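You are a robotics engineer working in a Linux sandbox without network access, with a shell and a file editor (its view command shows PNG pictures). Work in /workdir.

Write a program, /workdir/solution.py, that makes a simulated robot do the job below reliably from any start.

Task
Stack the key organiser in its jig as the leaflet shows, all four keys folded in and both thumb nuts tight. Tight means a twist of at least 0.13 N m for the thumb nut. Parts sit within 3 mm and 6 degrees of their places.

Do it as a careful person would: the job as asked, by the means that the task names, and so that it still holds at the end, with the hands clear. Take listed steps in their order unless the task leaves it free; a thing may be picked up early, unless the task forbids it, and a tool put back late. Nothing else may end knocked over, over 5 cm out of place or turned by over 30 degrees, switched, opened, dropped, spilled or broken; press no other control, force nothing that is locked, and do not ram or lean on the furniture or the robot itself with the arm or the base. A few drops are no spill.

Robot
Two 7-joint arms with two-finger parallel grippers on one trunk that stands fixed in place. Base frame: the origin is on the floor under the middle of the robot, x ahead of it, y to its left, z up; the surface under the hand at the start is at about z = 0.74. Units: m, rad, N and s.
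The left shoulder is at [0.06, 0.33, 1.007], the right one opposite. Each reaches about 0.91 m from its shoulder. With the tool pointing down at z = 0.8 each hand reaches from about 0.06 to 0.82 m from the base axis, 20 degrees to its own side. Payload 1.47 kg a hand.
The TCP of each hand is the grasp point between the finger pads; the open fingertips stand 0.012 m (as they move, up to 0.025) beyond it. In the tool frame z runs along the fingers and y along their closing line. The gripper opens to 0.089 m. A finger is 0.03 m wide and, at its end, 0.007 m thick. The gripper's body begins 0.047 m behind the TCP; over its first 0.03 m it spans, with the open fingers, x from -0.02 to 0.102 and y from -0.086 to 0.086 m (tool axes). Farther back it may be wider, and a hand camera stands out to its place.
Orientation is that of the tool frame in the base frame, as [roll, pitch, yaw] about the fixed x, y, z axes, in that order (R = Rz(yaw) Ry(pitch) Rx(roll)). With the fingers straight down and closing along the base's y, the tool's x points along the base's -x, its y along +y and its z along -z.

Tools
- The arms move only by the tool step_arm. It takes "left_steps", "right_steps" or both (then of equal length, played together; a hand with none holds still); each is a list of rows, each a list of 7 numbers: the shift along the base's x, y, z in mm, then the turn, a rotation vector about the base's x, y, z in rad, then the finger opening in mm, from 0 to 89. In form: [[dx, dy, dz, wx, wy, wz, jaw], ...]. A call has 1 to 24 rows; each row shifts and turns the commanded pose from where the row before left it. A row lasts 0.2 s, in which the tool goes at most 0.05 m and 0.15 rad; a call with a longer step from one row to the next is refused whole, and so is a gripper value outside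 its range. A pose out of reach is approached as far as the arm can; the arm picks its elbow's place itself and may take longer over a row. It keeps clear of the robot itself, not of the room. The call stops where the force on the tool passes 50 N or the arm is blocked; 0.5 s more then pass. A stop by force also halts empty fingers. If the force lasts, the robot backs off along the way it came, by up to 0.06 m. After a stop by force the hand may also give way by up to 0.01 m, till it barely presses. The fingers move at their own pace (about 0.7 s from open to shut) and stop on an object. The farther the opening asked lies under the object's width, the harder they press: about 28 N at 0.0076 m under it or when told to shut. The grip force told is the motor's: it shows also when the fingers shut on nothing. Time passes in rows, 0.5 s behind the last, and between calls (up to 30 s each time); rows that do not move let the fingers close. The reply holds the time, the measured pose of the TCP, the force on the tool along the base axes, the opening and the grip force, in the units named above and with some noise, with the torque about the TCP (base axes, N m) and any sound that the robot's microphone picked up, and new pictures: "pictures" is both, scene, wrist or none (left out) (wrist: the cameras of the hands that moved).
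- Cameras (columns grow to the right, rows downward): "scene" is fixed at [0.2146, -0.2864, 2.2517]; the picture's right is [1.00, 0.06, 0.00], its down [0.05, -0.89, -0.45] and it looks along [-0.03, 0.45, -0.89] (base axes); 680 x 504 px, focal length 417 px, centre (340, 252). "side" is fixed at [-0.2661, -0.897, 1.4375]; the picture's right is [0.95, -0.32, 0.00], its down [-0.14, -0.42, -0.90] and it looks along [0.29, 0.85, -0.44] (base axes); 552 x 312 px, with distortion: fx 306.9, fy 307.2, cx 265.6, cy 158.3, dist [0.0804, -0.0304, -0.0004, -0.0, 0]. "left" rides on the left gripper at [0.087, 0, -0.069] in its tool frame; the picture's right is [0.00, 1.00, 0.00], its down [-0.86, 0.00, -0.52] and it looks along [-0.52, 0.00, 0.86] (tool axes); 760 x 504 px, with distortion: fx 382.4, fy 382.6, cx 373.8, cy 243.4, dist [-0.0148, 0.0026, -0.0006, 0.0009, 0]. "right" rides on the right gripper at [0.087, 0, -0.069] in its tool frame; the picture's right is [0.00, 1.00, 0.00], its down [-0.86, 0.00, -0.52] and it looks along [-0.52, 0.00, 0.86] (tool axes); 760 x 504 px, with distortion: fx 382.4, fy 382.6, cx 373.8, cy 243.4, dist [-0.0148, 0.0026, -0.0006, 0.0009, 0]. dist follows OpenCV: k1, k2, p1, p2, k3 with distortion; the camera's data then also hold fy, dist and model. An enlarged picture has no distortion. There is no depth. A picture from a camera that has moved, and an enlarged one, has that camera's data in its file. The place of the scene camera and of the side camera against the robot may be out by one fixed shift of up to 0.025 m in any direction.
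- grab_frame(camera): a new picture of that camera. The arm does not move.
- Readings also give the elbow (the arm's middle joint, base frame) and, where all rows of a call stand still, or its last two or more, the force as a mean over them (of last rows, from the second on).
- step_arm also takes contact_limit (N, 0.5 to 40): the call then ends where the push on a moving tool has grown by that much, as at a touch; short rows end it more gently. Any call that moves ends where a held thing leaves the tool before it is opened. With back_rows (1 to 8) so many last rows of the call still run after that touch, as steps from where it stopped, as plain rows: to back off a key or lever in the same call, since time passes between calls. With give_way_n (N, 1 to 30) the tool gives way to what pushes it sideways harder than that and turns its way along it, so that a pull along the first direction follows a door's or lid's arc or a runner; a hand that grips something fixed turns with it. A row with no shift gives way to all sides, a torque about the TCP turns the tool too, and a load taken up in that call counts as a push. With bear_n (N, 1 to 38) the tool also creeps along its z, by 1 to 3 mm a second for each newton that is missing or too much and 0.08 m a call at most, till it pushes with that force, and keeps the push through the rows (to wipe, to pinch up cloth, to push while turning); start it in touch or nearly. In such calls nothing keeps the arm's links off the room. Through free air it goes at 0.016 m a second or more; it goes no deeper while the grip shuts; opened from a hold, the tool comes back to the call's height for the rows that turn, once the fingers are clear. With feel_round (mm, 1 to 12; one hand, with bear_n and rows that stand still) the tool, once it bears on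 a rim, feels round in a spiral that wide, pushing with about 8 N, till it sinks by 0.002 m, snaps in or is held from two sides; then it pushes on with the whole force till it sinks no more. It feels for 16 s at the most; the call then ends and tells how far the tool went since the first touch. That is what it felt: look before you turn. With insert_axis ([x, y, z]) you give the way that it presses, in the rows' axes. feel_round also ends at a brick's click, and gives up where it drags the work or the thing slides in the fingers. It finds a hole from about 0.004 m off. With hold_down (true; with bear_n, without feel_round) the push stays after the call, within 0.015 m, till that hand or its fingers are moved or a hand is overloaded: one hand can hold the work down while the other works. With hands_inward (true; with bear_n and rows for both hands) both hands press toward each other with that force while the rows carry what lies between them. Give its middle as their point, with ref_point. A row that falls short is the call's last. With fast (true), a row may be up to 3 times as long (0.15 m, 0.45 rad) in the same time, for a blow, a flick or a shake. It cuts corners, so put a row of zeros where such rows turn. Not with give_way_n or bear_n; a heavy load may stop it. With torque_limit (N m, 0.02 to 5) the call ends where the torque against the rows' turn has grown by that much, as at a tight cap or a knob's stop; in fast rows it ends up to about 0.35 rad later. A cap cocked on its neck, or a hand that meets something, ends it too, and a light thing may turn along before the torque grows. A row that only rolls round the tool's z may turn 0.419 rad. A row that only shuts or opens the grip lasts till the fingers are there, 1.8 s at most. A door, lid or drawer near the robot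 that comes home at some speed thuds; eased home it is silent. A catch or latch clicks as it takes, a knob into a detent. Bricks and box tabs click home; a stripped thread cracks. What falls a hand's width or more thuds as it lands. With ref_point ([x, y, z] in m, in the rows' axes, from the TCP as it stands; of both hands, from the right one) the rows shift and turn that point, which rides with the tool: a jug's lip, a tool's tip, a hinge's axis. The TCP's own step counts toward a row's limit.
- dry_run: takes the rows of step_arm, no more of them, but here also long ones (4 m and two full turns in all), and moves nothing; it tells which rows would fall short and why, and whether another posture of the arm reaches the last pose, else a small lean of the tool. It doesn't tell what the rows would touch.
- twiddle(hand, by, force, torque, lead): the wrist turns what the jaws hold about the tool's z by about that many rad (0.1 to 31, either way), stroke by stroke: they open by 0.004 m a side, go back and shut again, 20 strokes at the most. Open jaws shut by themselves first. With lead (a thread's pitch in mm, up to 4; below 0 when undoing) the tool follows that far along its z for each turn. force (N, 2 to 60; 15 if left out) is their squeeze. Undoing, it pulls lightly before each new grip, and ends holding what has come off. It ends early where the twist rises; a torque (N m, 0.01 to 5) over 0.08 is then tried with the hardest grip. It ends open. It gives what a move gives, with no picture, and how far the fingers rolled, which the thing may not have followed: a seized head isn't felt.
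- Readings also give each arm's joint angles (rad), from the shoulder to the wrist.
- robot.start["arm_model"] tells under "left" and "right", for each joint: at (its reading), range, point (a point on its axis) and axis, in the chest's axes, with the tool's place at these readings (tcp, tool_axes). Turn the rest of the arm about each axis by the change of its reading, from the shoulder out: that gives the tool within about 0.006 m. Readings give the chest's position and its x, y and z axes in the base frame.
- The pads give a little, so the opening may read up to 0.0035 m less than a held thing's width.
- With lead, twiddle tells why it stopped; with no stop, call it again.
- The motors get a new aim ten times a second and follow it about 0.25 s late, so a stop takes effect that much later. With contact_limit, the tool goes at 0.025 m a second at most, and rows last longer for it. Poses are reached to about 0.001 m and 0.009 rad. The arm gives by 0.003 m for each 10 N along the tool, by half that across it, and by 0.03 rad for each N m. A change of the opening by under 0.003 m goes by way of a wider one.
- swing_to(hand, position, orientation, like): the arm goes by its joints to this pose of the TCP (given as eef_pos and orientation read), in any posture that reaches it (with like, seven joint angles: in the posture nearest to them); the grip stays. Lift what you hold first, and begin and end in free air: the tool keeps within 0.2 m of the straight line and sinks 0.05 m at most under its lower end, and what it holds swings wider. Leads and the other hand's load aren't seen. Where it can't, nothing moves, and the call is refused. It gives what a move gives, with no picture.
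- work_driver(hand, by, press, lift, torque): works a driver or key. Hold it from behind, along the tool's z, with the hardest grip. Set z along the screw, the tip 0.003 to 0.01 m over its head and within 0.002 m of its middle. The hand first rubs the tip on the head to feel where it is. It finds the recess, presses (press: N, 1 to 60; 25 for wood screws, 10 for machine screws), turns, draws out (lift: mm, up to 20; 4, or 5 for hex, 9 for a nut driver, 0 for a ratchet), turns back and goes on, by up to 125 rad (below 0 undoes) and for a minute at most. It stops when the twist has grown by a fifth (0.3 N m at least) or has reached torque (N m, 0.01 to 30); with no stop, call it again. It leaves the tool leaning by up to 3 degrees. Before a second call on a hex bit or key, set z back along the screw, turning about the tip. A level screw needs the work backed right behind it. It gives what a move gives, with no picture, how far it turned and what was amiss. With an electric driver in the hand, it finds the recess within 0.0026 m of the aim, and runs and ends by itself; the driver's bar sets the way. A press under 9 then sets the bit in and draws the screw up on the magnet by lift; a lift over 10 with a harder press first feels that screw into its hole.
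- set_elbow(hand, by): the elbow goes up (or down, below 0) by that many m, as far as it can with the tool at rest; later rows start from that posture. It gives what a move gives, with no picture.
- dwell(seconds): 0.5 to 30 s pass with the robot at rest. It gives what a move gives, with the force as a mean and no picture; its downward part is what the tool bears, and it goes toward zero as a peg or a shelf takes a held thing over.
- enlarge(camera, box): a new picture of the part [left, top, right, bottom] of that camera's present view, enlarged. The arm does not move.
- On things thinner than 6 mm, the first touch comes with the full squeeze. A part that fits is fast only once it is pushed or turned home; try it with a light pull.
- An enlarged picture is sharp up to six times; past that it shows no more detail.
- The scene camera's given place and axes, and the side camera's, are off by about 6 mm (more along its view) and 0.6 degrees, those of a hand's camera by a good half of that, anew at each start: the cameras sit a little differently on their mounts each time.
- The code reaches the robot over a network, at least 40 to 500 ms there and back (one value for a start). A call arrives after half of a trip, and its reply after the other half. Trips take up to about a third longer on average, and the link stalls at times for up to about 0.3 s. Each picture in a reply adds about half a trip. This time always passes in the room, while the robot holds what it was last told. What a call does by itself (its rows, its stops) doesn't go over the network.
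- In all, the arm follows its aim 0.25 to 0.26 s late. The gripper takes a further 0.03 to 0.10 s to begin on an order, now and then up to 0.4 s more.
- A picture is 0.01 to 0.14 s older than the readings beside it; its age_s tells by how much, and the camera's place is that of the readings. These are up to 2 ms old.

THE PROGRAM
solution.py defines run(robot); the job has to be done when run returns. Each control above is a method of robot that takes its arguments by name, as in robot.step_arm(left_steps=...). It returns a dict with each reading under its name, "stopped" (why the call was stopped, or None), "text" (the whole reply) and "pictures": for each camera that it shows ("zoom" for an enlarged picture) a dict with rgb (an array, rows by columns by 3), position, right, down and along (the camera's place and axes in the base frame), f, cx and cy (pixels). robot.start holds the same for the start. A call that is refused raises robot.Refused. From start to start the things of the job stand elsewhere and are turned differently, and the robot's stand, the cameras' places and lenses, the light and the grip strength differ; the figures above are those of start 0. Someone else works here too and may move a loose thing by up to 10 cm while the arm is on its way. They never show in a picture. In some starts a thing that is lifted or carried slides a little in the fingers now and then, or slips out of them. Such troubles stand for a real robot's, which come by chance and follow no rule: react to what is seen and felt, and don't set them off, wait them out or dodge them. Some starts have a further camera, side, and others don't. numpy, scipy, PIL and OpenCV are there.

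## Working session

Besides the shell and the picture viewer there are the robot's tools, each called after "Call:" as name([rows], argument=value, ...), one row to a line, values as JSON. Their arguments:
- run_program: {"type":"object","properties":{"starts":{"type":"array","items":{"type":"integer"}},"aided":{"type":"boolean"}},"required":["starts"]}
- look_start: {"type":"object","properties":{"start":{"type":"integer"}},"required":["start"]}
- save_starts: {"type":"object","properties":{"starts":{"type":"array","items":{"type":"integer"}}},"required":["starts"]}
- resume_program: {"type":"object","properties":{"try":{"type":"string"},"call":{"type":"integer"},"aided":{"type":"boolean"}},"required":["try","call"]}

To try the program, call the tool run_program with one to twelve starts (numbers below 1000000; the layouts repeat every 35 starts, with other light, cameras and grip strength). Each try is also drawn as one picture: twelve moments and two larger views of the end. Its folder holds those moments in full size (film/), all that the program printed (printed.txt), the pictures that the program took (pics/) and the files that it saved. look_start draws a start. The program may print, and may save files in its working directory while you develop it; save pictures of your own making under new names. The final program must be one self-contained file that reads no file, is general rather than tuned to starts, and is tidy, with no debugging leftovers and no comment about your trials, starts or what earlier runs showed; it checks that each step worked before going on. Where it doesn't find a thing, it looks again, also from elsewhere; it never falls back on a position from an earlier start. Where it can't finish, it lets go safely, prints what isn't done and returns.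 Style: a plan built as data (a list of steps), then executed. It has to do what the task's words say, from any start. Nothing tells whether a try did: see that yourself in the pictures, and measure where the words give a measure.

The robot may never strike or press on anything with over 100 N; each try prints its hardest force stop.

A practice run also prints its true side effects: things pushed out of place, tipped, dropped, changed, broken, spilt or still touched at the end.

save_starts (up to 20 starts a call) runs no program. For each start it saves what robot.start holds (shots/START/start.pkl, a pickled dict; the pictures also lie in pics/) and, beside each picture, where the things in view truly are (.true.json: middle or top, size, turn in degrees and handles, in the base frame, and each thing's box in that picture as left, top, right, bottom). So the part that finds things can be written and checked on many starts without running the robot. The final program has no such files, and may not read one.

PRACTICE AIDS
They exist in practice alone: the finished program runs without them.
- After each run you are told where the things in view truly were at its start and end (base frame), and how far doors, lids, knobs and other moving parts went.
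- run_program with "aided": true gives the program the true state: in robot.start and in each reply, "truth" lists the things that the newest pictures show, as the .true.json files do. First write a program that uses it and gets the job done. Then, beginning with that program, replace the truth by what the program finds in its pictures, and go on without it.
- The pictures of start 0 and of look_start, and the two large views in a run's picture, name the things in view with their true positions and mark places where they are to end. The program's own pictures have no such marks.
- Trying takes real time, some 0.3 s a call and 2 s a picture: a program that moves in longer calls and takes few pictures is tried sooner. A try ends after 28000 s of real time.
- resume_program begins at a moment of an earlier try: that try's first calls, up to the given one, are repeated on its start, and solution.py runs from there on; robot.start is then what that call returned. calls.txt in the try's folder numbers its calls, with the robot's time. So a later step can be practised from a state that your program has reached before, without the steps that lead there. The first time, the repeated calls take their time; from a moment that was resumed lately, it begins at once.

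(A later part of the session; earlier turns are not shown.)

```bash
cd /workdir; ls; wc -l src/*; nproc
```

```text
dev
pics
runs
shots
solution.py
src
start0
   64 src/a_geometry.py
  253 src/b_camera.py
  139 src/c_hand.py
  197 src/d_find.py
  129 src/e_bench.py
   94 src/f_grip.py
  343 src/g_job.py
 1219 total
2
```

```bash
cd /workdir; cat src/a_geometry.py src/b_camera.py src/c_hand.py
```

```text
"""Stacks the key organiser in its jig. Lengths are in mm, poses are 4 x 4 frames."""
import itertools
from dataclasses import dataclass, field

import cv2
import numpy as np
from scipy import ndimage
from scipy.optimize import least_squares
from scipy.spatial.transform import Rotation

DEG = np.pi / 180


# ---------------------------------------------------------------- geometry

def shift(x=0.0, y=0.0, z=0.0):
    pose = np.eye(4)
    pose[:3, 3] = x, y, z
    return pose


def turn(x=0.0, y=0.0, z=0.0):
    pose = np.eye(4)
    pose[:3, :3] = cv2.Rodrigues(np.array([x, y, z], float))[0]
    return pose


def inverse(pose):
    return np.linalg.inv(pose)


def carry(pose, points):
    """Points given in a frame (or in a stack of frames), in that frame's parent."""
    return np.asarray(points) @ np.swapaxes(pose[..., :3, :3], -1, -2) + pose[..., None, :3, 3]


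def place_of(pose):
    return pose[..., :3, 3]


def heading(pose):
    return np.arctan2(pose[..., 1, 0], pose[..., 0, 0])


def slant(pose):
    return np.arccos(np.clip(abs(pose[..., 2, 2]), 0, 1))


def wrap(angle):
    return (angle + np.pi) % (2 * np.pi) - np.pi


def turn_between(first, second):
    return Rotation.from_matrix(second[:3, :3] @ first[:3, :3].T).as_rotvec()


def distance(first, second):
    return np.linalg.norm(place_of(first) - place_of(second), axis=-1)


def raised(pose, height):
    return shift(z=height) @ pose


# ---------------------------------------------------------------- shapes

TABLE, BOARD, RIB = 740.0, 748.0, 756.0     # heights of what a part may lie on
JIG_TOP, POST_TOP, POST_SPAN = 757.0, 783.0, 45.0


def rim(length, width, radius, z, x=0.0, lower=False, step=1.5):
    """Samples of a level edge round a rounded box: place, tangent and the side it is seen from."""
    angles = (np.arange(4)[:, None] + np.linspace(0, 1, 9)).ravel() * np.pi / 2
    corners = np.repeat([[1, 1], [-1, 1], [-1, -1], [1, -1]], 9, axis=0)
    ring = corners * [length / 2 - radius, width / 2 - radius] + radius * np.c_[np.cos(angles), np.sin(angles)]
    ring, angles = np.vstack([ring, ring[:1]]), np.r_[angles, 2 * np.pi]
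    run = np.r_[0, np.cumsum(np.linalg.norm(np.diff(ring, axis=0), axis=1) + 1e-9)]
    at = np.linspace(0, run[-1], max(16, int(run[-1] / step)), endpoint=False)
    px, py, out = (np.interp(at, run, values) for values in (ring[:, 0] + x, ring[:, 1], angles))
    zero = np.zeros_like(px)
    facing = np.c_[np.cos(out), np.sin(out), zero] if lower else np.c_[zero, zero, zero + 1]
    return np.stack([np.c_[px, py, zero + z], np.c_[-np.sin(out), np.cos(out), zero], facing], axis=1)


def slab(length, width, radius, height, bevel=0.3, step=1.5):
    return np.vstack([rim(length - 2 * bevel, width - 2 * bevel, radius - bevel, height - bevel, step=step),
                      rim(length, width, radius, bevel, lower=True, step=step)])


def hole(diameter, z, x=0.0):
    return rim(diameter, diameter, diameter / 2, z, x)


def blade():
    sides = rim(30, 8, 0.1, 3.6, x=24)
    return sides[(abs(sides[:, 1, 0]) > 0.99) & (sides[:, 0, 0] > 12)]


def spots(radius, z, xs=(0.0,)):
    angles = np.arange(16) * np.pi / 8
    return np.vstack([np.c_[x + radius * np.cos(angles), radius * np.sin(angles), np.full(16, z)] for x in xs])


@dataclass(eq=False)
class Kind:
    """A kind of part. Its frame lies on its underside, in its hole (the bar's: between its holes)."""
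    name: str
    width: float
    height: float
    extent: tuple                           # from where to where it reaches along its x
    edges: np.ndarray
    face: np.ndarray                        # points on its coloured top
    hue: tuple                              # middle and half range, degrees
    saturation: tuple
    symmetry: int                           # 1: has a way round; 2: two alike; 0: round
    depth: float                            # how far the fingertips go beneath its underside


def key_kind(colour, hue, saturation):
    edges = np.vstack([slab(22, 22, 6.5, 5, bevel=0.4), hole(6.1, 5), blade()])
    return Kind(colour + " key", 22, 5, (-11, 41), edges, spots(7, 5), hue, saturation, 1, 0.7)


def lying_nut_edges():
    parts = []
    for side in (1, -1):
        face = np.vstack([rim(17.4, 17.4, 8.7, 4.7), rim(17.4, 17.4, 8.7, 4.7, lower=True), hole(6, 5)])
        face = face @ turn(y=side * 90 * DEG)[:3, :3].T
        face[:, 0, 2] += 8.7
        parts.append(face)
    flanks = rim(10, 17.6, 0.1, 8.7)
    return np.vstack(parts + [flanks[abs(flanks[:, 1, 0]) > 0.99]])


RED_KEY = key_kind("red", (4, 10), (0.3, 1))
BLUE_KEY = key_kind("blue", (220, 25), (0.3, 1))
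YELLOW_KEY = key_kind("yellow", (52, 9), (0.35, 1))
GREEN_KEY = key_kind("green", (125, 35), (0.2, 1))
KEYS = RED_KEY, BLUE_KEY, YELLOW_KEY, GREEN_KEY
SPACER = Kind("spacer", 20, 3, (-10, 10), np.vstack([slab(20, 20, 10, 3, 0.15), hole(6.1, 3)]),
              spots(6.5, 3), (0, 360), (0, 0.22), 0, 0.3)
TOP_BAR = Kind("top bar", 22, 4, (-56, 56),
               np.vstack([slab(112, 22, 6.5, 4, 0.25, step=3), hole(6.1, 4, -45), hole(6.1, 4, 45)]),
               spots(7, 4, (-45, -22, 0, 22, 45)), (20, 8), (0.35, 1), 2, 2.0)
NUT = Kind("thumb nut", 18, 10, (-9, 9), np.vstack([slab(18, 18, 9, 10, 0.3), hole(6, 10)]),
           spots(6, 10), (52, 13.5), (0.25, 1), 0, -2.0)
LYING_NUT = Kind("thumb nut", 18, 17.4, (-5, 5), lying_nut_edges(), spots(3.5, 16.5), NUT.hue, NUT.saturation, 2, -4.0)
JIG_EDGES = np.vstack([slab(170, 54, 4.5, JIG_TOP - TABLE, step=3), rim(113, 23, 0.5, JIG_TOP - TABLE, step=3)])

LEAFLET_WIDTH, LEAFLET_LENGTH, LEAFLET_SLOPE = 420, 328, 54 * DEG       # its frame is in the middle of its foot
LEAFLET_EDGES = (rim(LEAFLET_WIDTH, LEAFLET_LENGTH, 0.5, 0, step=6) - [[0, LEAFLET_LENGTH / 2, 0], [0] * 3, [0] * 3]
                 ) @ turn(x=LEAFLET_SLOPE)[:3, :3]
LEAFLET_EDGES = LEAFLET_EDGES[LEAFLET_EDGES[:, 0, 2] < 60]


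# ---------------------------------------------------------------- cameras

MOUNT = shift(87, 0, -69 - 24.7) @ turn(y=-31.1 * DEG) @ turn(z=90 * DEG)


@dataclass
class Lens:
    """What is known of a hand camera: where it sits, and the colour that it gives the table."""
    mount: np.ndarray = field(default_factory=MOUNT.copy)
    grey: np.ndarray = None


def sample(image, pixels):
    """The image's values at an array of pixel places; zero outside."""
    flat = pixels.reshape(-1, 2).astype(np.float32)
    padded = np.vstack([flat, np.zeros((-len(flat) % 1024, 2), np.float32)]).reshape(-1, 1024, 2)
    values = cv2.remap(image, padded, None, cv2.INTER_LINEAR)
    return values.reshape(-1, *image.shape[2:])[:len(flat)].reshape(pixels.shape[:-1] + image.shape[2:])


class View:
    """A picture of a hand camera with the pose that the hand had."""

    def __init__(self, picture, pose, gap, lens):
        self.rgb = np.asarray(picture["rgb"], np.float32)
        self.pose, self.lens = pose, lens
        self.focal = np.array([picture["f"], picture.get("fy", picture["f"])])
        self.centre = np.array([picture["cx"], picture["cy"]]) - 0.5
        self.distortion = picture.get("dist", [0.0] * 5)
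        self.clear = self.past_fingers(gap)
        smooth = cv2.GaussianBlur(self.rgb, (0, 0), 0.8)
        level = 8 * (cv2.GaussianBlur(self.rgb.max(axis=2), (0, 0), 6)[..., None] + 15)
        across, down = (cv2.Sobel(smooth, cv2.CV_32F, *way) / level for way in ((1, 0), (0, 1)))
        self.tensor = np.dstack([(a * b).sum(axis=2) for a, b in ((across, across), (across, down), (down, down))])

    @property
    def camera(self):
        return self.pose @ self.lens.mount

    def project(self, points):
        seen = (points - place_of(self.camera)) @ self.camera[:3, :3]
        depth = np.maximum(seen[..., 2], 1e-3)
        x, y = np.clip(seen[..., 0] / depth, -2, 2), np.clip(seen[..., 1] / depth, -2, 2)
        k1, k2, p1, p2, k3 = self.distortion
        r2 = x * x + y * y
        gain = 1 + r2 * (k1 + r2 * (k2 + r2 * k3))
        bent = np.stack([x * gain + 2 * p1 * x * y + p2 * (r2 + 2 * x * x),
                         y * gain + 2 * p2 * x * y + p1 * (r2 + 2 * y * y)], axis=-1)
        return bent * self.focal + self.centre

    def past_fingers(self, gap):
        """One where the picture shows the room, zero at its border and on the fingers."""
        clear = np.zeros(self.rgb.shape[:2], np.float32)
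        clear[3:-3, 3:-3] = 1
        half, drawn_back = gap / 2, shift(z=-12.5 * (gap / 89) ** 3.5)
        links = [(16, half - 0.5, half + 9, 1, -20), (17, half - 0.5, half + 15, -14, -50), (22, half + 2, half + 26, -36, -58),
                 (24, 8, 66, -66, -74)]
        for side in (1, -1):
            boxes = [np.array(list(itertools.product((-x, x), (side * inner, side * outer), (low, high))), float)
                     for x, inner, outer, low, high in links]
            for solid in (boxes[0], boxes[1], np.vstack(boxes[2:])):
                pixels = self.project(carry(self.pose @ drawn_back, solid)).round().astype(np.int32)
                cv2.fillConvexPoly(clear, cv2.convexHull(pixels), 0)
        return clear

    def colours(self, points):
        """Hue (degrees), saturation and brightness (the table's is one) at points, and which are in sight."""
        pixels = self.project(points)
        grey = np.full(3, 150.0) if self.lens.grey is None else self.lens.grey
        rgb = (sample(self.rgb, pixels) / grey).astype(np.float32)
        hsv = cv2.cvtColor(rgb.reshape(1, -1, 3), cv2.COLOR_RGB2HSV).reshape(rgb.shape)
        hsv[..., 0] -= 14 * (hsv[..., 1] - 0.6)             # warm colours turn yellower as they deepen in shade
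        return hsv, sample(self.clear, pixels) > 0.5

    def sharpness(self, pixels, normals):
        """How steeply the colour changes along the normals."""
        xx, xy, yy = np.moveaxis(sample(self.tensor, pixels), -1, 0)
        nx, ny = normals[..., 0], normals[..., 1]
        return np.sqrt(np.maximum(xx * nx * nx + 2 * xy * nx * ny + yy * ny * ny, 0))

    def trace(self, edges, poses):
        """Where the edges fall in the picture: pixels, normals, and whether each is in sight."""
        points = carry(poses, edges[:, 0])
        pixels = self.project(points)
        along = self.project(carry(poses, edges[:, 0] + 0.1 * edges[:, 1])) - pixels
        normals = along[..., ::-1] * [1, -1] / (np.linalg.norm(along, axis=-1, keepdims=True) + 1e-9)
        facing = edges[:, 2] @ np.swapaxes(poses[..., :3, :3], -1, -2)
        ray = place_of(self.camera) - points
        faces = np.sum(facing * ray, axis=-1) > 0.15 * np.linalg.norm(ray, axis=-1)
        return pixels, normals, faces & (sample(self.clear, pixels) > 0.5)


# ---------------------------------------------------------------- fitting shapes to pictures

FAINT = 0.04                                # the sharpness of an edge that is just seen


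def agreement(views, edges, poses):
    """For each pose, the share of the shape's edges that the pictures show (0 to 1)."""
    total = count = 0
    for view in views:
        pixels, normals, seen = view.trace(edges, poses)
        across = view.sharpness(pixels, normals)
        clean = np.maximum(across - view.sharpness(pixels, normals[..., ::-1] * [1, -1]), 0)
        total = total + np.sum(seen * clean / (clean + FAINT), axis=-1)
        count = count + np.maximum(seen.sum(axis=-1), 0.3 * len(edges))
    return total / count


def find_edges(view, edges, pose, reach):
    """The picture's edges nearest to the shape's: shape points, pixels, normals, weights."""
    pixels, normals, seen = view.trace(edges, pose)
    pixels, normals, points = pixels[seen], normals[seen], edges[seen, 0]
    if not len(points):
        return points, pixels, normals, np.zeros(0)
    steps = np.arange(-reach - 1, reach + 1.1)
    profile = view.sharpness(pixels[:, None] + steps[:, None] * normals[:, None], normals[:, None])
    before, here, after = profile[:, :-2], profile[:, 1:-1], profile[:, 2:]
    merit = here * (here >= before) * (here >= after) * np.exp(-0.5 * (steps[1:-1] / reach) ** 2)
    row, best = np.arange(len(points)), merit.argmax(axis=1)
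    a, b, c = before[row, best], here[row, best], after[row, best]
    offset = steps[best + 1] + np.clip(0.5 * (a - c) / np.minimum(a - 2 * b + c, -1e-9), -0.5, 0.5)
    return points, pixels + offset[:, None] * normals, normals, (merit[row, best] > 0) * b * b / (b * b + FAINT ** 2)


def adjust(views, edges, pose_for, spread, starts=None, reaches=(3, 2, 2)):
    """Fits the unknowns of pose_for, which are about zero within spread, to the pictures' edges."""
    spread = np.asarray(spread, float)
    unknowns = np.zeros(len(spread))
    for reach in reaches:
        poses = starts or [pose_for(unknowns * spread)] * len(views)
        found = [find_edges(view, edges, pose, reach) for view, pose in zip(views, poses)]

        def misfit(scaled):
            pose = pose_for(scaled * spread)
            gaps = [weights * np.sum((view.project(carry(pose, points)) - pixels) * normals, axis=1)
                    for view, (points, pixels, normals, weights) in zip(views, found)]
            gaps = np.concatenate(gaps)
            return np.r_[gaps / (1 + (gaps / 0.7) ** 2) ** 0.25, 2 * scaled]

        unknowns, starts = least_squares(misfit, unknowns, max_nfev=25, xtol=1e-4).x, None
    return pose_for(unknowns * spread)


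def nudged(pose, by):
    """The pose shifted and turned along its own axes."""
    return pose @ shift(*by[:3]) @ turn(*by[3:6])


def spread_round(pose, span, step, yaws=(0.0,), lifts=(0.0,)):
    """A stack of poses on a grid round a pose."""
    steps = np.arange(-round(span / step), round(span / step) + 1) * step
    offsets = np.array(list(itertools.product(steps, steps, lifts)))
    poses = np.repeat([pose @ turn(z=yaw) for yaw in yaws], len(offsets), axis=0)
    poses[:, :3, 3] += np.tile(offsets, (len(yaws), 1))
    return poses


def best_of(views, edges, poses):
    return poses[np.argmax(agreement(views, edges, poses))]


# ---------------------------------------------------------------- hands

TIP = 24.7                                  # fingertips beyond the TCP
TO_TCP = shift(z=-TIP)
DOWN = np.diag([-1.0, 1.0, -1.0, 1.0])
ARM_LENGTH, WRIST_OFFSET, WRIST_TO_TIP = 648.5, 76.0, 271.5
STILL = 2                                   # rows that let an arm come to rest


def hand_pose(place, yaw, lean=(0.0, 0.0)):
    """Fingertips at a place, pointing down, with the wrist tipped towards lean."""
    return shift(*place) @ turn(-lean[1], lean[0]) @ turn(z=yaw) @ DOWN


def yaw_and_lean(pose):
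    up = -pose[:3, 2]
    lean = up[:2] / np.sinc(np.arccos(np.clip(up[2], -1, 1)) / np.pi)
    return heading(turn(lean[1], -lean[0]) @ pose @ DOWN), lean


class Hand:
    """One arm. Its pose is that of the point between the fingertips."""

    def __init__(self, robot, side):
        self.robot, self.side = robot, side
        self.sign = 1 if side == "left" else -1
        self.shoulder = np.array([60.0, 330.0 * self.sign, 1007.0])
        self.read(robot.start)
        self.aim, self.jaw, self.lens = self.pose, 89.0, Lens()

    def read(self, reply):
        self.reply = reply
        tcp = shift(*1000 * np.array(reply[self.side + "_eef_pos"]))
        tcp[:3, :3] = Rotation.from_euler("xyz", reply[self.side + "_orientation"]).as_matrix()
        self.pose = tcp @ shift(z=TIP)
        self.gap = 1000 * reply[self.side + "_finger_gap"]
        self.roll = reply[self.side + "_joint angles"][6] + np.pi

    def spare_reach(self, pose):
        """How much farther the arm could stretch at this pose."""
        axis = pose[..., :3, 2]
        arm = place_of(pose) - WRIST_TO_TIP * axis - self.shoulder
        along = np.sum(arm * axis, axis=-1)
        across = np.sqrt(np.maximum(np.sum(arm * arm, axis=-1) - along ** 2, 0))
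        return ARM_LENGTH - np.hypot(across - WRIST_OFFSET, along)

    def bearing(self, pose):
        offset = place_of(pose) - self.shoulder
        return np.arctan2(offset[..., 1], offset[..., 0])

    def roll_at(self, pose):
        """The last joint's angle at this pose; its stops lie near zero and a full turn."""
        yaw = np.arctan2(-pose[..., 0, 1] - pose[..., 1, 0], pose[..., 1, 1] - pose[..., 0, 0])
        return self.sign * (yaw - self.bearing(pose)) % (2 * np.pi)

    def within_reach(self, poses, spare):
        """The poses tipped towards the shoulder as far as the reach needs, and by what angle."""
        bearing = self.bearing(poses)
        axis = np.stack([np.sin(bearing), -np.cos(bearing), 0 * bearing], axis=-1)
        tipped, angle = poses.copy(), np.zeros(np.shape(bearing))
        for _ in range(4):
            angle = np.clip(angle + (spare - self.spare_reach(tipped)) / WRIST_TO_TIP, 0, 40 * DEG)
            tipped[..., :3, :3] = Rotation.from_rotvec(axis * angle[..., None]).as_matrix() @ poses[..., :3, :3]
        return tipped, angle

    def line(self, start, end, stride, roll=None):
        """Poses from start to end, with the wrist turning the way that its stops allow."""
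        first = self.roll_at(start)
        if roll is not None:
            first = roll + wrap(first - roll)
        spin = self.sign * (self.roll_at(end) - first) + wrap(self.bearing(end) - self.bearing(start))
        (yaw, lean), (_, end_lean) = yaw_and_lean(start), yaw_and_lean(end)
        if distance(start, end) < 60 and np.linalg.norm(turn_between(start, end)) < 0.2 and abs(spin) < np.pi:
            spin = wrap(spin)
        angle = abs(spin) + np.linalg.norm(end_lean - lean)
        count = int(max(distance(start, end) / stride, angle / 0.14)) + 1
        return [hand_pose(place_of(start) * (1 - t) + place_of(end) * t, yaw + spin * t,
                          lean * (1 - t) + end_lean * t) for t in np.arange(1, count + 1) / count]

    def follow(self, path, **options):
        """Runs through the poses. Returns why the arm stopped, if it did."""
        for first in range(0, len(path), 24):
            tcps = [pose @ TO_TCP for pose in [self.aim] + path[first:first + 24]]
            rows = [[*map(float, place_of(b) - place_of(a)), *map(float, turn_between(a, b)), float(self.jaw)]
                    for a, b in zip(tcps, tcps[1:])]
            self.read(self.robot.step_arm(**{self.side + "_steps": rows}, **options))
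            if self.reply["stopped"]:
                self.aim = self.pose
                return self.reply["stopped"]
            self.aim = path[first:first + 24][-1]
        return None

    def move(self, *targets, stride=40.0, **options):
        """Goes through free air by way of the targets and comes to rest at the last."""
        path, start, roll = [], self.aim, self.roll
        for target in targets:
            path += self.line(start, target, stride, roll) + [target]
            start, roll = target, None
        stopped = self.follow(path + [start] * (STILL - 1), **options)
        error = place_of(self.pose) - place_of(self.aim)
        if np.linalg.norm(error) > 4 or np.linalg.norm(turn_between(self.aim, self.pose)) > 0.03:
            self.follow([self.aim] * STILL)
            self.aim = self.pose
        else:
            self.aim = shift(*error / 2) @ self.aim
        return stopped

    def lower(self, target, limit=3.0, stride=2.0):
        """Goes gently to a pose beneath. Returns whether it touched something on the way."""
        start = self.aim
        touched = self.follow(self.line(start, target, stride), contact_limit=limit)
        if touched:
            way = (place_of(target) - place_of(start)) / distance(start, target)
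            self.aim = shift(*way * (way @ (place_of(self.pose) - place_of(start)))) @ start
        return bool(touched)

    def feel(self, radius=3.0, force=6.0):
        """Feels for the hole with what the hand holds. Returns how far it sank."""
        before = self.pose[2, 3]
        self.follow([self.aim] * 2, bear_n=force, feel_round=radius, insert_axis=[0, 0, -1])
        self.aim = self.pose
        return before - self.pose[2, 3]

    def set_jaw(self, opening):
        self.jaw = opening
        self.follow([self.aim])

    def release(self, opening):
        """Takes the push off what it holds, and lets go."""
        push = self.reply[self.side + "_wrist_force"][2]
        if push > 2:
            self.follow([raised(self.aim, min(0.3 * push, 2.5))])
        self.set_jaw(opening)

    def look(self):
        self.follow([self.aim], pictures="wrist")
        return View(self.reply["pictures"][self.side], self.pose, self.gap, self.lens)
```

```bash
cd /workdir; cat src/d_find.py src/e_bench.py
```

```text
# ---------------------------------------------------------------- finding things

def ramp(value, zero, one):
    return np.clip((value - zero) / (one - zero), 0, 1)


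def woodiness(hsv, tolerance):
    hue, saturation, bright = np.moveaxis(hsv, -1, 0)
    return ramp(abs(hue - 34), tolerance + 3, tolerance) * ramp(saturation, 0.15, 0.25) * ramp(bright, 0.15, 0.25)


def likeness(kind, hsv):
    """How well colours suit a kind of part (0 to 1)."""
    hue, saturation, bright = np.moveaxis(hsv, -1, 0)
    (middle, half), (low, high) = kind.hue, kind.saturation
    off = abs((hue - middle + 180) % 360 - 180)
    return (ramp(off, half + 1.5, half - 1.5) * ramp(saturation, low - 0.08, low) * ramp(saturation, high + 0.2, high)
            * ramp(bright, 0.08, 0.16))


def level_grid(frame, xs, ys, z):
    """Points of a level grid in a frame; rows run along its x."""
    x, y = np.meshgrid(xs, ys, indexing="ij")
    return carry(frame, np.dstack([x, y, np.full(x.shape, z - frame[2, 3])]))


def box_filter(image, length, width, angle):
    """The mean of an image over a turned box round each pixel."""
    size = int(np.hypot(length, width) / 2) + 1
    x, y = np.mgrid[-size:size + 1, -size:size + 1]
    along, across = x * np.cos(angle) + y * np.sin(angle), y * np.cos(angle) - x * np.sin(angle)
    kernel = ramp(abs(along), length / 2 + 0.5, length / 2 - 0.5) * ramp(abs(across), width / 2 + 0.5, width / 2 - 0.5)
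    return cv2.filter2D(image.astype(np.float32), -1, kernel / kernel.sum(), borderType=cv2.BORDER_CONSTANT)


def spot_jig(view):
    """The jig's pose, if the picture shows its wooden frame round the dark bottom bar."""
    cell = 3.0
    grid = level_grid(np.eye(4), np.arange(100, 1000, cell), np.arange(-900, 900, cell), JIG_TOP)
    hsv, seen = view.colours(grid)
    wood = woodiness(hsv, 12) * seen
    dark = (1 - wood) * ramp(hsv[..., 1] * hsv[..., 2], 0.35, 0.2) * seen
    peaks = []
    for angle in np.arange(0, 180, 5) * DEG:
        inner, outer = (box_filter(wood, length / cell, width / cell, angle) for length, width in ((122, 32), (164, 48)))
        frame = (outer * 164 * 48 - inner * 122 * 32) / (164 * 48 - 122 * 32)
        score = np.minimum(frame, box_filter(dark, 106 / cell, 17 / cell, angle))
        at = np.unravel_index(score.argmax(), score.shape)
        peaks.append((score[at], angle, at))
    score, angle, at = max(peaks)
    if score < 0.65:
        return None
    rough = shift(*grid[at][:2], TABLE) @ turn(z=angle)
    pose = best_of([view], JIG_EDGES[::3], spread_round(rough, 5, 1.0, np.arange(-4, 5) * DEG))
    pose = adjust([view], JIG_EDGES, lambda by: nudged(pose, by), [3, 3, 5, 0.01, 0.01, 0.03])
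    corners = carry(pose, [[x, y, JIG_TOP - TABLE] for x in (-80, 0, 80) for y in (-25, 25)])
    if agreement([view], JIG_EDGES, pose) < 0.4 or not view.colours(corners)[1].all():
        return None
    angle = heading(pose)
    if np.cos(angle - np.arctan2(pose[1, 3], pose[0, 3]) - 90 * DEG) < 0:
        angle += np.pi
    return shift(pose[0, 3], pose[1, 3], TABLE) @ turn(z=angle)


def spot_leaflet(views, jig):
    """The pose of the leaflet that leans behind the jig: first the line of its foot, then its ends."""
    foot = LEAFLET_EDGES[:, 0, 2] < 0.1
    lines = np.array([jig @ shift(y=-y) @ turn(z=yaw * DEG) for y in np.arange(60, 220, 1.5) for yaw in np.arange(-12, 12, 0.5)])
    line = best_of(views, LEAFLET_EDGES[foot], lines)
    poses = np.array([line @ shift(x, y) for x in np.arange(-150, 150, 1.0) for y in (0, 3, 6)])
    return best_of(views, LEAFLET_EDGES[~foot], poses)


def calibrate(views, jig, jig_spread):
    """Fits a hand camera's mount, and the jig's pose, to pictures of the jig. Returns the latter."""
    lens = views[0].lens
    starts = []
    for view in views:
        rough = best_of([view], JIG_EDGES[::3], spread_round(jig, 12, 1.0, np.array([-1.0, 0.0, 1.0]) * DEG))
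        starts.append(adjust([view], JIG_EDGES, lambda by: nudged(rough, by), [3, 3, 4, 0.01, 0.01, 0.03], reaches=(5, 3)))

    def pose_for(by):
        lens.mount = nudged(MOUNT, by)
        return jig @ shift(by[6], by[7]) @ turn(z=by[8])

    spread = [4, 4, 4, 0.008, 0.008, 0.008, jig_spread, jig_spread, jig_spread / 200]
    return adjust(views, JIG_EDGES, pose_for, spread, starts)


def table_grey(view, jig):
    """The colour of the bare table round the jig in a picture."""
    pixels = view.project(level_grid(jig, np.arange(-150, 150, 4.0), np.arange(-60, 150, 4.0), TABLE))
    rgb = sample(view.rgb, pixels)[sample(view.clear, pixels) > 0.5]
    rgb = rgb[(rgb.min(axis=1) > 40) & (rgb.max(axis=1) < 1.4 * rgb.min(axis=1))]
    return np.median(rgb, axis=0)


def evidence(view, kind, pose):
    """How well one picture shows a part at a pose (0 to 1)."""
    hsv, seen = view.colours(carry(pose, kind.face))
    if seen.mean() < 0.4:
        return 0.0
    return float(agreement([view], kind.edges, pose) * ramp(likeness(kind, hsv)[seen].mean(), 0.2, 0.7))


def colour_spots(view, kind, frame, xs, ys):
    """Poses at which a picture shows a patch of a part's colour, on a level grid in a frame."""
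    cell, grid = xs[1] - xs[0], level_grid(frame, xs, ys, RIB)
    hsv, seen = view.colours(grid)
    like = likeness(kind, hsv) * seen
    if kind is SPACER:
        white = hsv[..., 2] * (1 - hsv[..., 1])
        around = ndimage.percentile_filter(white[::2, ::2], 45, size=int(20 / cell))
        like = like * ramp(white / (cv2.resize(around, white.shape[::-1]) + 0.05), 1.1, 1.3)
    long = kind is TOP_BAR
    angles = np.arange(0, 180, 6) * DEG if long else [0.0]
    size = np.array([100, 16] if long else [0.75 * kind.width] * 2) / cell
    scores = np.array([box_filter(like, *size, angle) for angle in angles])
    score, found = scores.max(axis=0), []
    for _ in range(8):
        at = np.unravel_index(score.argmax(), score.shape)
        if score[at] < 0.4:
            break
        angle = heading(frame) + angles[scores[:, at[0], at[1]].argmax()]
        found.append(shift(*grid[at][:2], RIB - kind.height) @ turn(z=angle))
        score[np.linalg.norm(grid - grid[at], axis=-1) < (60 if long else 16)] = 0
    return found


def fit_lying(views, kind, pose, tilt=0.0):
    """Refines the pose of a part that lies about there; a part near a known height lies level on it."""
    spin = 0.2 if kind.symmetry else 0
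    free = adjust(views, kind.edges, lambda by: nudged(pose, by), [3, 3, 5, tilt, tilt, spin])
    level = min((TABLE, BOARD, RIB), key=lambda z: abs(z - free[2, 3]))
    if abs(level - free[2, 3]) > 3 or slant(free) > 7 * DEG:
        return free
    ray = place_of(free) - place_of(views[-1].camera)
    flat = shift(*place_of(free) + ray * (level - free[2, 3]) / ray[2]) @ turn(z=heading(free))
    return adjust(views, kind.edges, lambda by: nudged(flat, by), [3, 3, 0, 0, 0, spin])


def along_sight(view, kind, poses, heights):
    """The poses slid along a camera's lines of sight to other heights."""
    ray = place_of(poses) + [0, 0, kind.height] - place_of(view.camera)
    slid = np.repeat(poses[None], len(heights), axis=0)
    slid[..., :3, 3] += ray * ((np.asarray(heights)[:, None] - poses[:, 2, 3]) / ray[:, 2])[..., None]
    return slid.reshape(-1, 4, 4)


def right_way_round(views, kind, pose):
    """A key's square head fits four ways: the blade tells which."""
    if kind.symmetry != 1:
        return pose
    ways = np.array([pose @ turn(z=(quarter + off) * DEG) for quarter in range(0, 360, 90) for off in range(-8, 9, 2)])
    return ways[np.argmax(agreement(views, blade(), ways) + agreement(views, kind.edges, ways))]


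def sight(views, kind, frame, xs, ys):
    """Possible poses of parts of a kind, each with how surely two pictures show it."""
    found = []
    yaws = {TOP_BAR: np.arange(-4, 5, 2), LYING_NUT: np.arange(0, 180, 12)}.get(
        kind, np.arange(0, 90, 10) if kind.symmetry else np.zeros(1)) * DEG
    for view in views:
        for guess in colour_spots(view, kind, frame, xs, ys):
            tops = view.project(np.array([place_of(pose) for _, pose in [(0, guess)] + found]) + [0, 0, kind.height])
            if any(sure > 0.5 and np.linalg.norm(top - tops[0]) < 8 for (sure, _), top in zip(found, tops[1:])):
                continue
            rough = best_of([view], kind.edges[::2], spread_round(guess, 4 if kind.symmetry else 6, 1.0, yaws))
            poses = along_sight(view, kind, spread_round(rough, 1.5, 0.75), np.arange(TABLE, 785, 4))
            pose = fit_lying(views, kind, right_way_round(views, kind, best_of(views, kind.edges, poses)))
            shown = sorted((evidence(other, kind, pose) for other in views), reverse=True)
            found.append((np.mean(shown[:2]), pose))
    return found


def find_near(view, kind, pose):
    """The pose of a part that should lie about there, from one close picture; None if it doesn't."""
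    yaws = (np.arange(-12, 13, 3) if kind.symmetry else np.zeros(1)) * DEG
    rough = best_of([view], kind.edges[::2], spread_round(pose, 5, 1.0, yaws))
    poses = along_sight(view, kind, spread_round(rough, 0.5, 0.5), pose[2, 3] + np.arange(-8, 9, 4))
    pose = fit_lying([view], kind, right_way_round([view], kind, best_of([view], kind.edges, poses)), tilt=0.1)
    hsv, _ = view.colours(carry(pose, kind.face))
    mistaken = kind in KEYS and max(likeness(key, hsv).mean() for key in KEYS) > likeness(kind, hsv).mean() + 0.4
    return pose if agreement([view], kind.edges, pose) > 0.38 and not mistaken else None


def find_shifted(view, kind, pose, xs, zs, pitches, spread):
    """The pose of a part that may have slid along its x and z and tipped about its y."""
    moves = np.array(list(itertools.product(xs, zs, pitches)), float)
    poses = np.array([pose @ shift(x, 0, z) @ turn(y=pitch * DEG) for x, z, pitch in moves])
    merit = agreement([view], kind.edges, poses) * (1 - 0.08 * np.tanh(np.linalg.norm(moves / [3, 3, 9], axis=1)))
    rough = poses[np.argmax(merit)]
    if np.linalg.norm(moves[np.argmax(merit)] / [1, 1, 3]) < 2.5:
        return adjust([view], kind.edges, lambda by: nudged(pose, by), np.multiply(spread, [1, 1, 0.4, 1, 1, 1]), [rough])
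    return adjust([view], kind.edges, lambda by: nudged(rough, by), spread)


# ---------------------------------------------------------------- the bench

XS, YS = np.arange(-480.0, 420.0), np.arange(-300.0, 300.0)     # the mapped area, in the jig's frame
GEAR_HEIGHT = 170.0                                             # what is allowed for other people's things


@dataclass(eq=False)
class Part:
    kind: Kind
    pose: np.ndarray
    laid_down: bool = False                 # whether it has been put on the table to be taken afresh

    def outline(self):
        return carry(self.pose, self.kind.edges[:, 0])


def hand_shape(width, gap):
    """Points under the fingers, as they shut from gap to width, and under the gripper and its camera."""
    def patch(xs, ys, z, step):
        x, y = (np.linspace(low, high, int((high - low) / step) + 2) for low, high in (xs, ys))
        return np.array([(a, side * b, z) for a in x for b in y for side in (1, -1)])

    half = gap / 2
    fingers = [patch((-15, 15), (width / 2, half + 7), 0, 3), patch((-16, 16), (half + 8, half + 14), -14, 5),
               patch((-21, 21), (half + 4, half + 25), -36, 6)]
    body = [patch((-22, 22), (0, 56 + gap / 3), -66, 14), patch((-40, 102), (0, 48), -72, 14),
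            patch((-45, 45), (0, 56 + gap / 3), -100, 18)]
    return np.vstack(fingers), np.vstack(body)


class Relief:
    """How high things stand on the table, millimetre by millimetre."""

    def __init__(self, jig, ground, solids):
        self.to_grid = shift(-XS[0], -YS[0], TABLE) @ inverse(jig)
        self.heights = ground.copy()
        for solid in solids:
            points = carry(self.to_grid, solid)
            mask = np.zeros(ground.shape, np.uint8)
            cv2.fillConvexPoly(mask, cv2.convexHull(points[:, 1::-1].round().astype(np.int32)), 1)
            self.heights = np.maximum(self.heights, mask * points[:, 2].max())
        self.close = ndimage.maximum_filter(self.heights, 3)
        self.wide = ndimage.maximum_filter(self.heights, 21) + 6

    def depths(self, heights, poses, points):
        """How deep in the relief each point lies at each pose."""
        x, y, z = np.moveaxis(carry(self.to_grid @ poses, points), -1, 0)
        rows, columns = (np.clip(at.round().astype(int), 0, size - 1) for at, size in zip((x, y), heights.shape))
        return heights[rows, columns] - z

    def lift(self, poses, fingers):
        """How far each pose has to rise till the fingers are clear."""
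        return self.depths(self.close, poses, fingers).max(axis=-1)

    def crowding(self, poses, body):
        """A cost for coming near to things with the gripper's body."""
        near, inside = ((self.depths(heights, poses, body) > 0).sum(axis=-1) for heights in (self.wide, self.close))
        return 2 * np.sqrt(near) + 5 * np.sqrt(inside)


class Bench:
    """What is known to stand on the table. The jig's x runs to the left along the posts, its y to the robot."""

    def __init__(self, jig):
        self.jig = jig
        self.loose, self.stacked = [], []
        self.ground = np.full((len(XS), len(YS)), TABLE)
        self.bare = np.ones(self.ground.shape, bool)

    def map_ground(self, views):
        """Finds the bare table, the wooden boards, the leaflet and dark gear that stands about."""
        grid = level_grid(self.jig, XS[1::2], YS[1::2], BOARD)
        hsv, seen = map(np.array, zip(*[view.colours(grid) for view in views]))
        looks = seen.sum(axis=0)
        bare = (seen & (hsv[..., 1] < 0.17) & (hsv[..., 2] > 0.5)).sum(axis=0) > 0.5 * looks
        wood = ndimage.binary_closing((seen * woodiness(hsv, 12)).sum(axis=0) > 0.4 * looks, np.ones((5, 5)))
        gear = (~seen | (hsv[..., 2] < 0.72) & (hsv[..., 1] * hsv[..., 2] < 0.2)).all(axis=0) & (looks > 0)
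        front = np.flatnonzero(bare[abs(XS[1::2]) < 150].mean(axis=0) > 0.5).max(initial=0)
        gear[:, front:] = gear[abs(XS[1::2]) < 110] = False
        gear = ndimage.binary_opening(ndimage.binary_fill_holes(gear), np.ones((15, 15)))
        heights = np.select([gear, wood], [TABLE + GEAR_HEIGHT, BOARD], TABLE)
        self.ground, self.bare = (np.kron(coarse, np.ones((2, 2))) for coarse in (heights, bare))
        x, y, _ = np.moveaxis(level_grid(inverse(spot_leaflet(views, self.jig)) @ self.jig, XS, YS, TABLE), -1, 0)
        slope = np.minimum((5 - y) * np.tan(LEAFLET_SLOPE), LEAFLET_LENGTH * np.sin(LEAFLET_SLOPE) + 5)
        self.ground = np.maximum(self.ground, TABLE + slope * (abs(x) < LEAFLET_WIDTH / 2 + 5))

    def find_parts(self, views, wanted):
        """Looks for the kinds of part in the list, each as often as it is listed."""
        xs, ys = np.arange(XS[0], XS[-1], 1.5), np.arange(-220, 260, 1.5)
        kinds = set(wanted) | ({LYING_NUT} if NUT in wanted else set())
        sightings = [(sure, Part(kind, pose)) for kind in kinds for sure, pose in sight(views, kind, self.jig, xs, ys)]
        self.loose = []
        for sure, part in sorted(sightings, key=lambda sighting: -sighting[0]):
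            lacking = sum(kind.name == part.kind.name for kind in wanted) > len(self.named(part.kind))
            if sure > 0.3 and lacking and self.has_room(part):
                self.loose.append(part)

    def named(self, kind):
        return [part for part in self.loose if part.kind.name == kind.name]

    def has_room(self, part):
        """Whether a part could be there: not inside another, and not in the air unless over the jig."""
        x, y, _ = place_of(inverse(self.jig) @ part.pose)
        if part.pose[2, 3] > RIB + 6 and (abs(x) > 100 or abs(y) > 35):
            return False
        middle = place_of(part.pose) + [0, 0, part.kind.height / 2]
        for other in self.loose + self.stacked:
            x, y, z = carry(inverse(other.pose), [middle])[0]
            beside = np.hypot(x - np.clip(x, other.kind.extent[0] + 9, other.kind.extent[1] - 9), y) > 13
            if not beside and (other in self.loose or z < other.kind.height):
                return False
        return True

    def relief(self, *without):
        solids = [carry(self.jig, JIG_EDGES[:, 0])]
        solids += [carry(self.jig, spots(3, POST_TOP - TABLE, [x])) for x in (POST_SPAN, -POST_SPAN)]
        solids += [part.outline() for part in self.loose + self.stacked if part not in without]
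        return Relief(self.jig, self.ground, solids)

    def free_spot(self, part):
        """A pose on the bare table before the jig with room for a part and the fingers beside it."""
        free = self.bare * (self.relief(part).close <= TABLE)
        low, high = part.kind.extent
        room = ndimage.uniform_filter(free, (int(high - low + 45), 70))
        merit = room - 1e-4 * np.hypot(XS[:, None], 3 * (YS - 85)) - ((abs(XS[:, None]) > 200) | (abs(YS - 100) > 50))
        row, column = np.unravel_index(merit.argmax(), merit.shape)
        return self.jig @ shift(XS[row], YS[column]), (low + high) / 2
```

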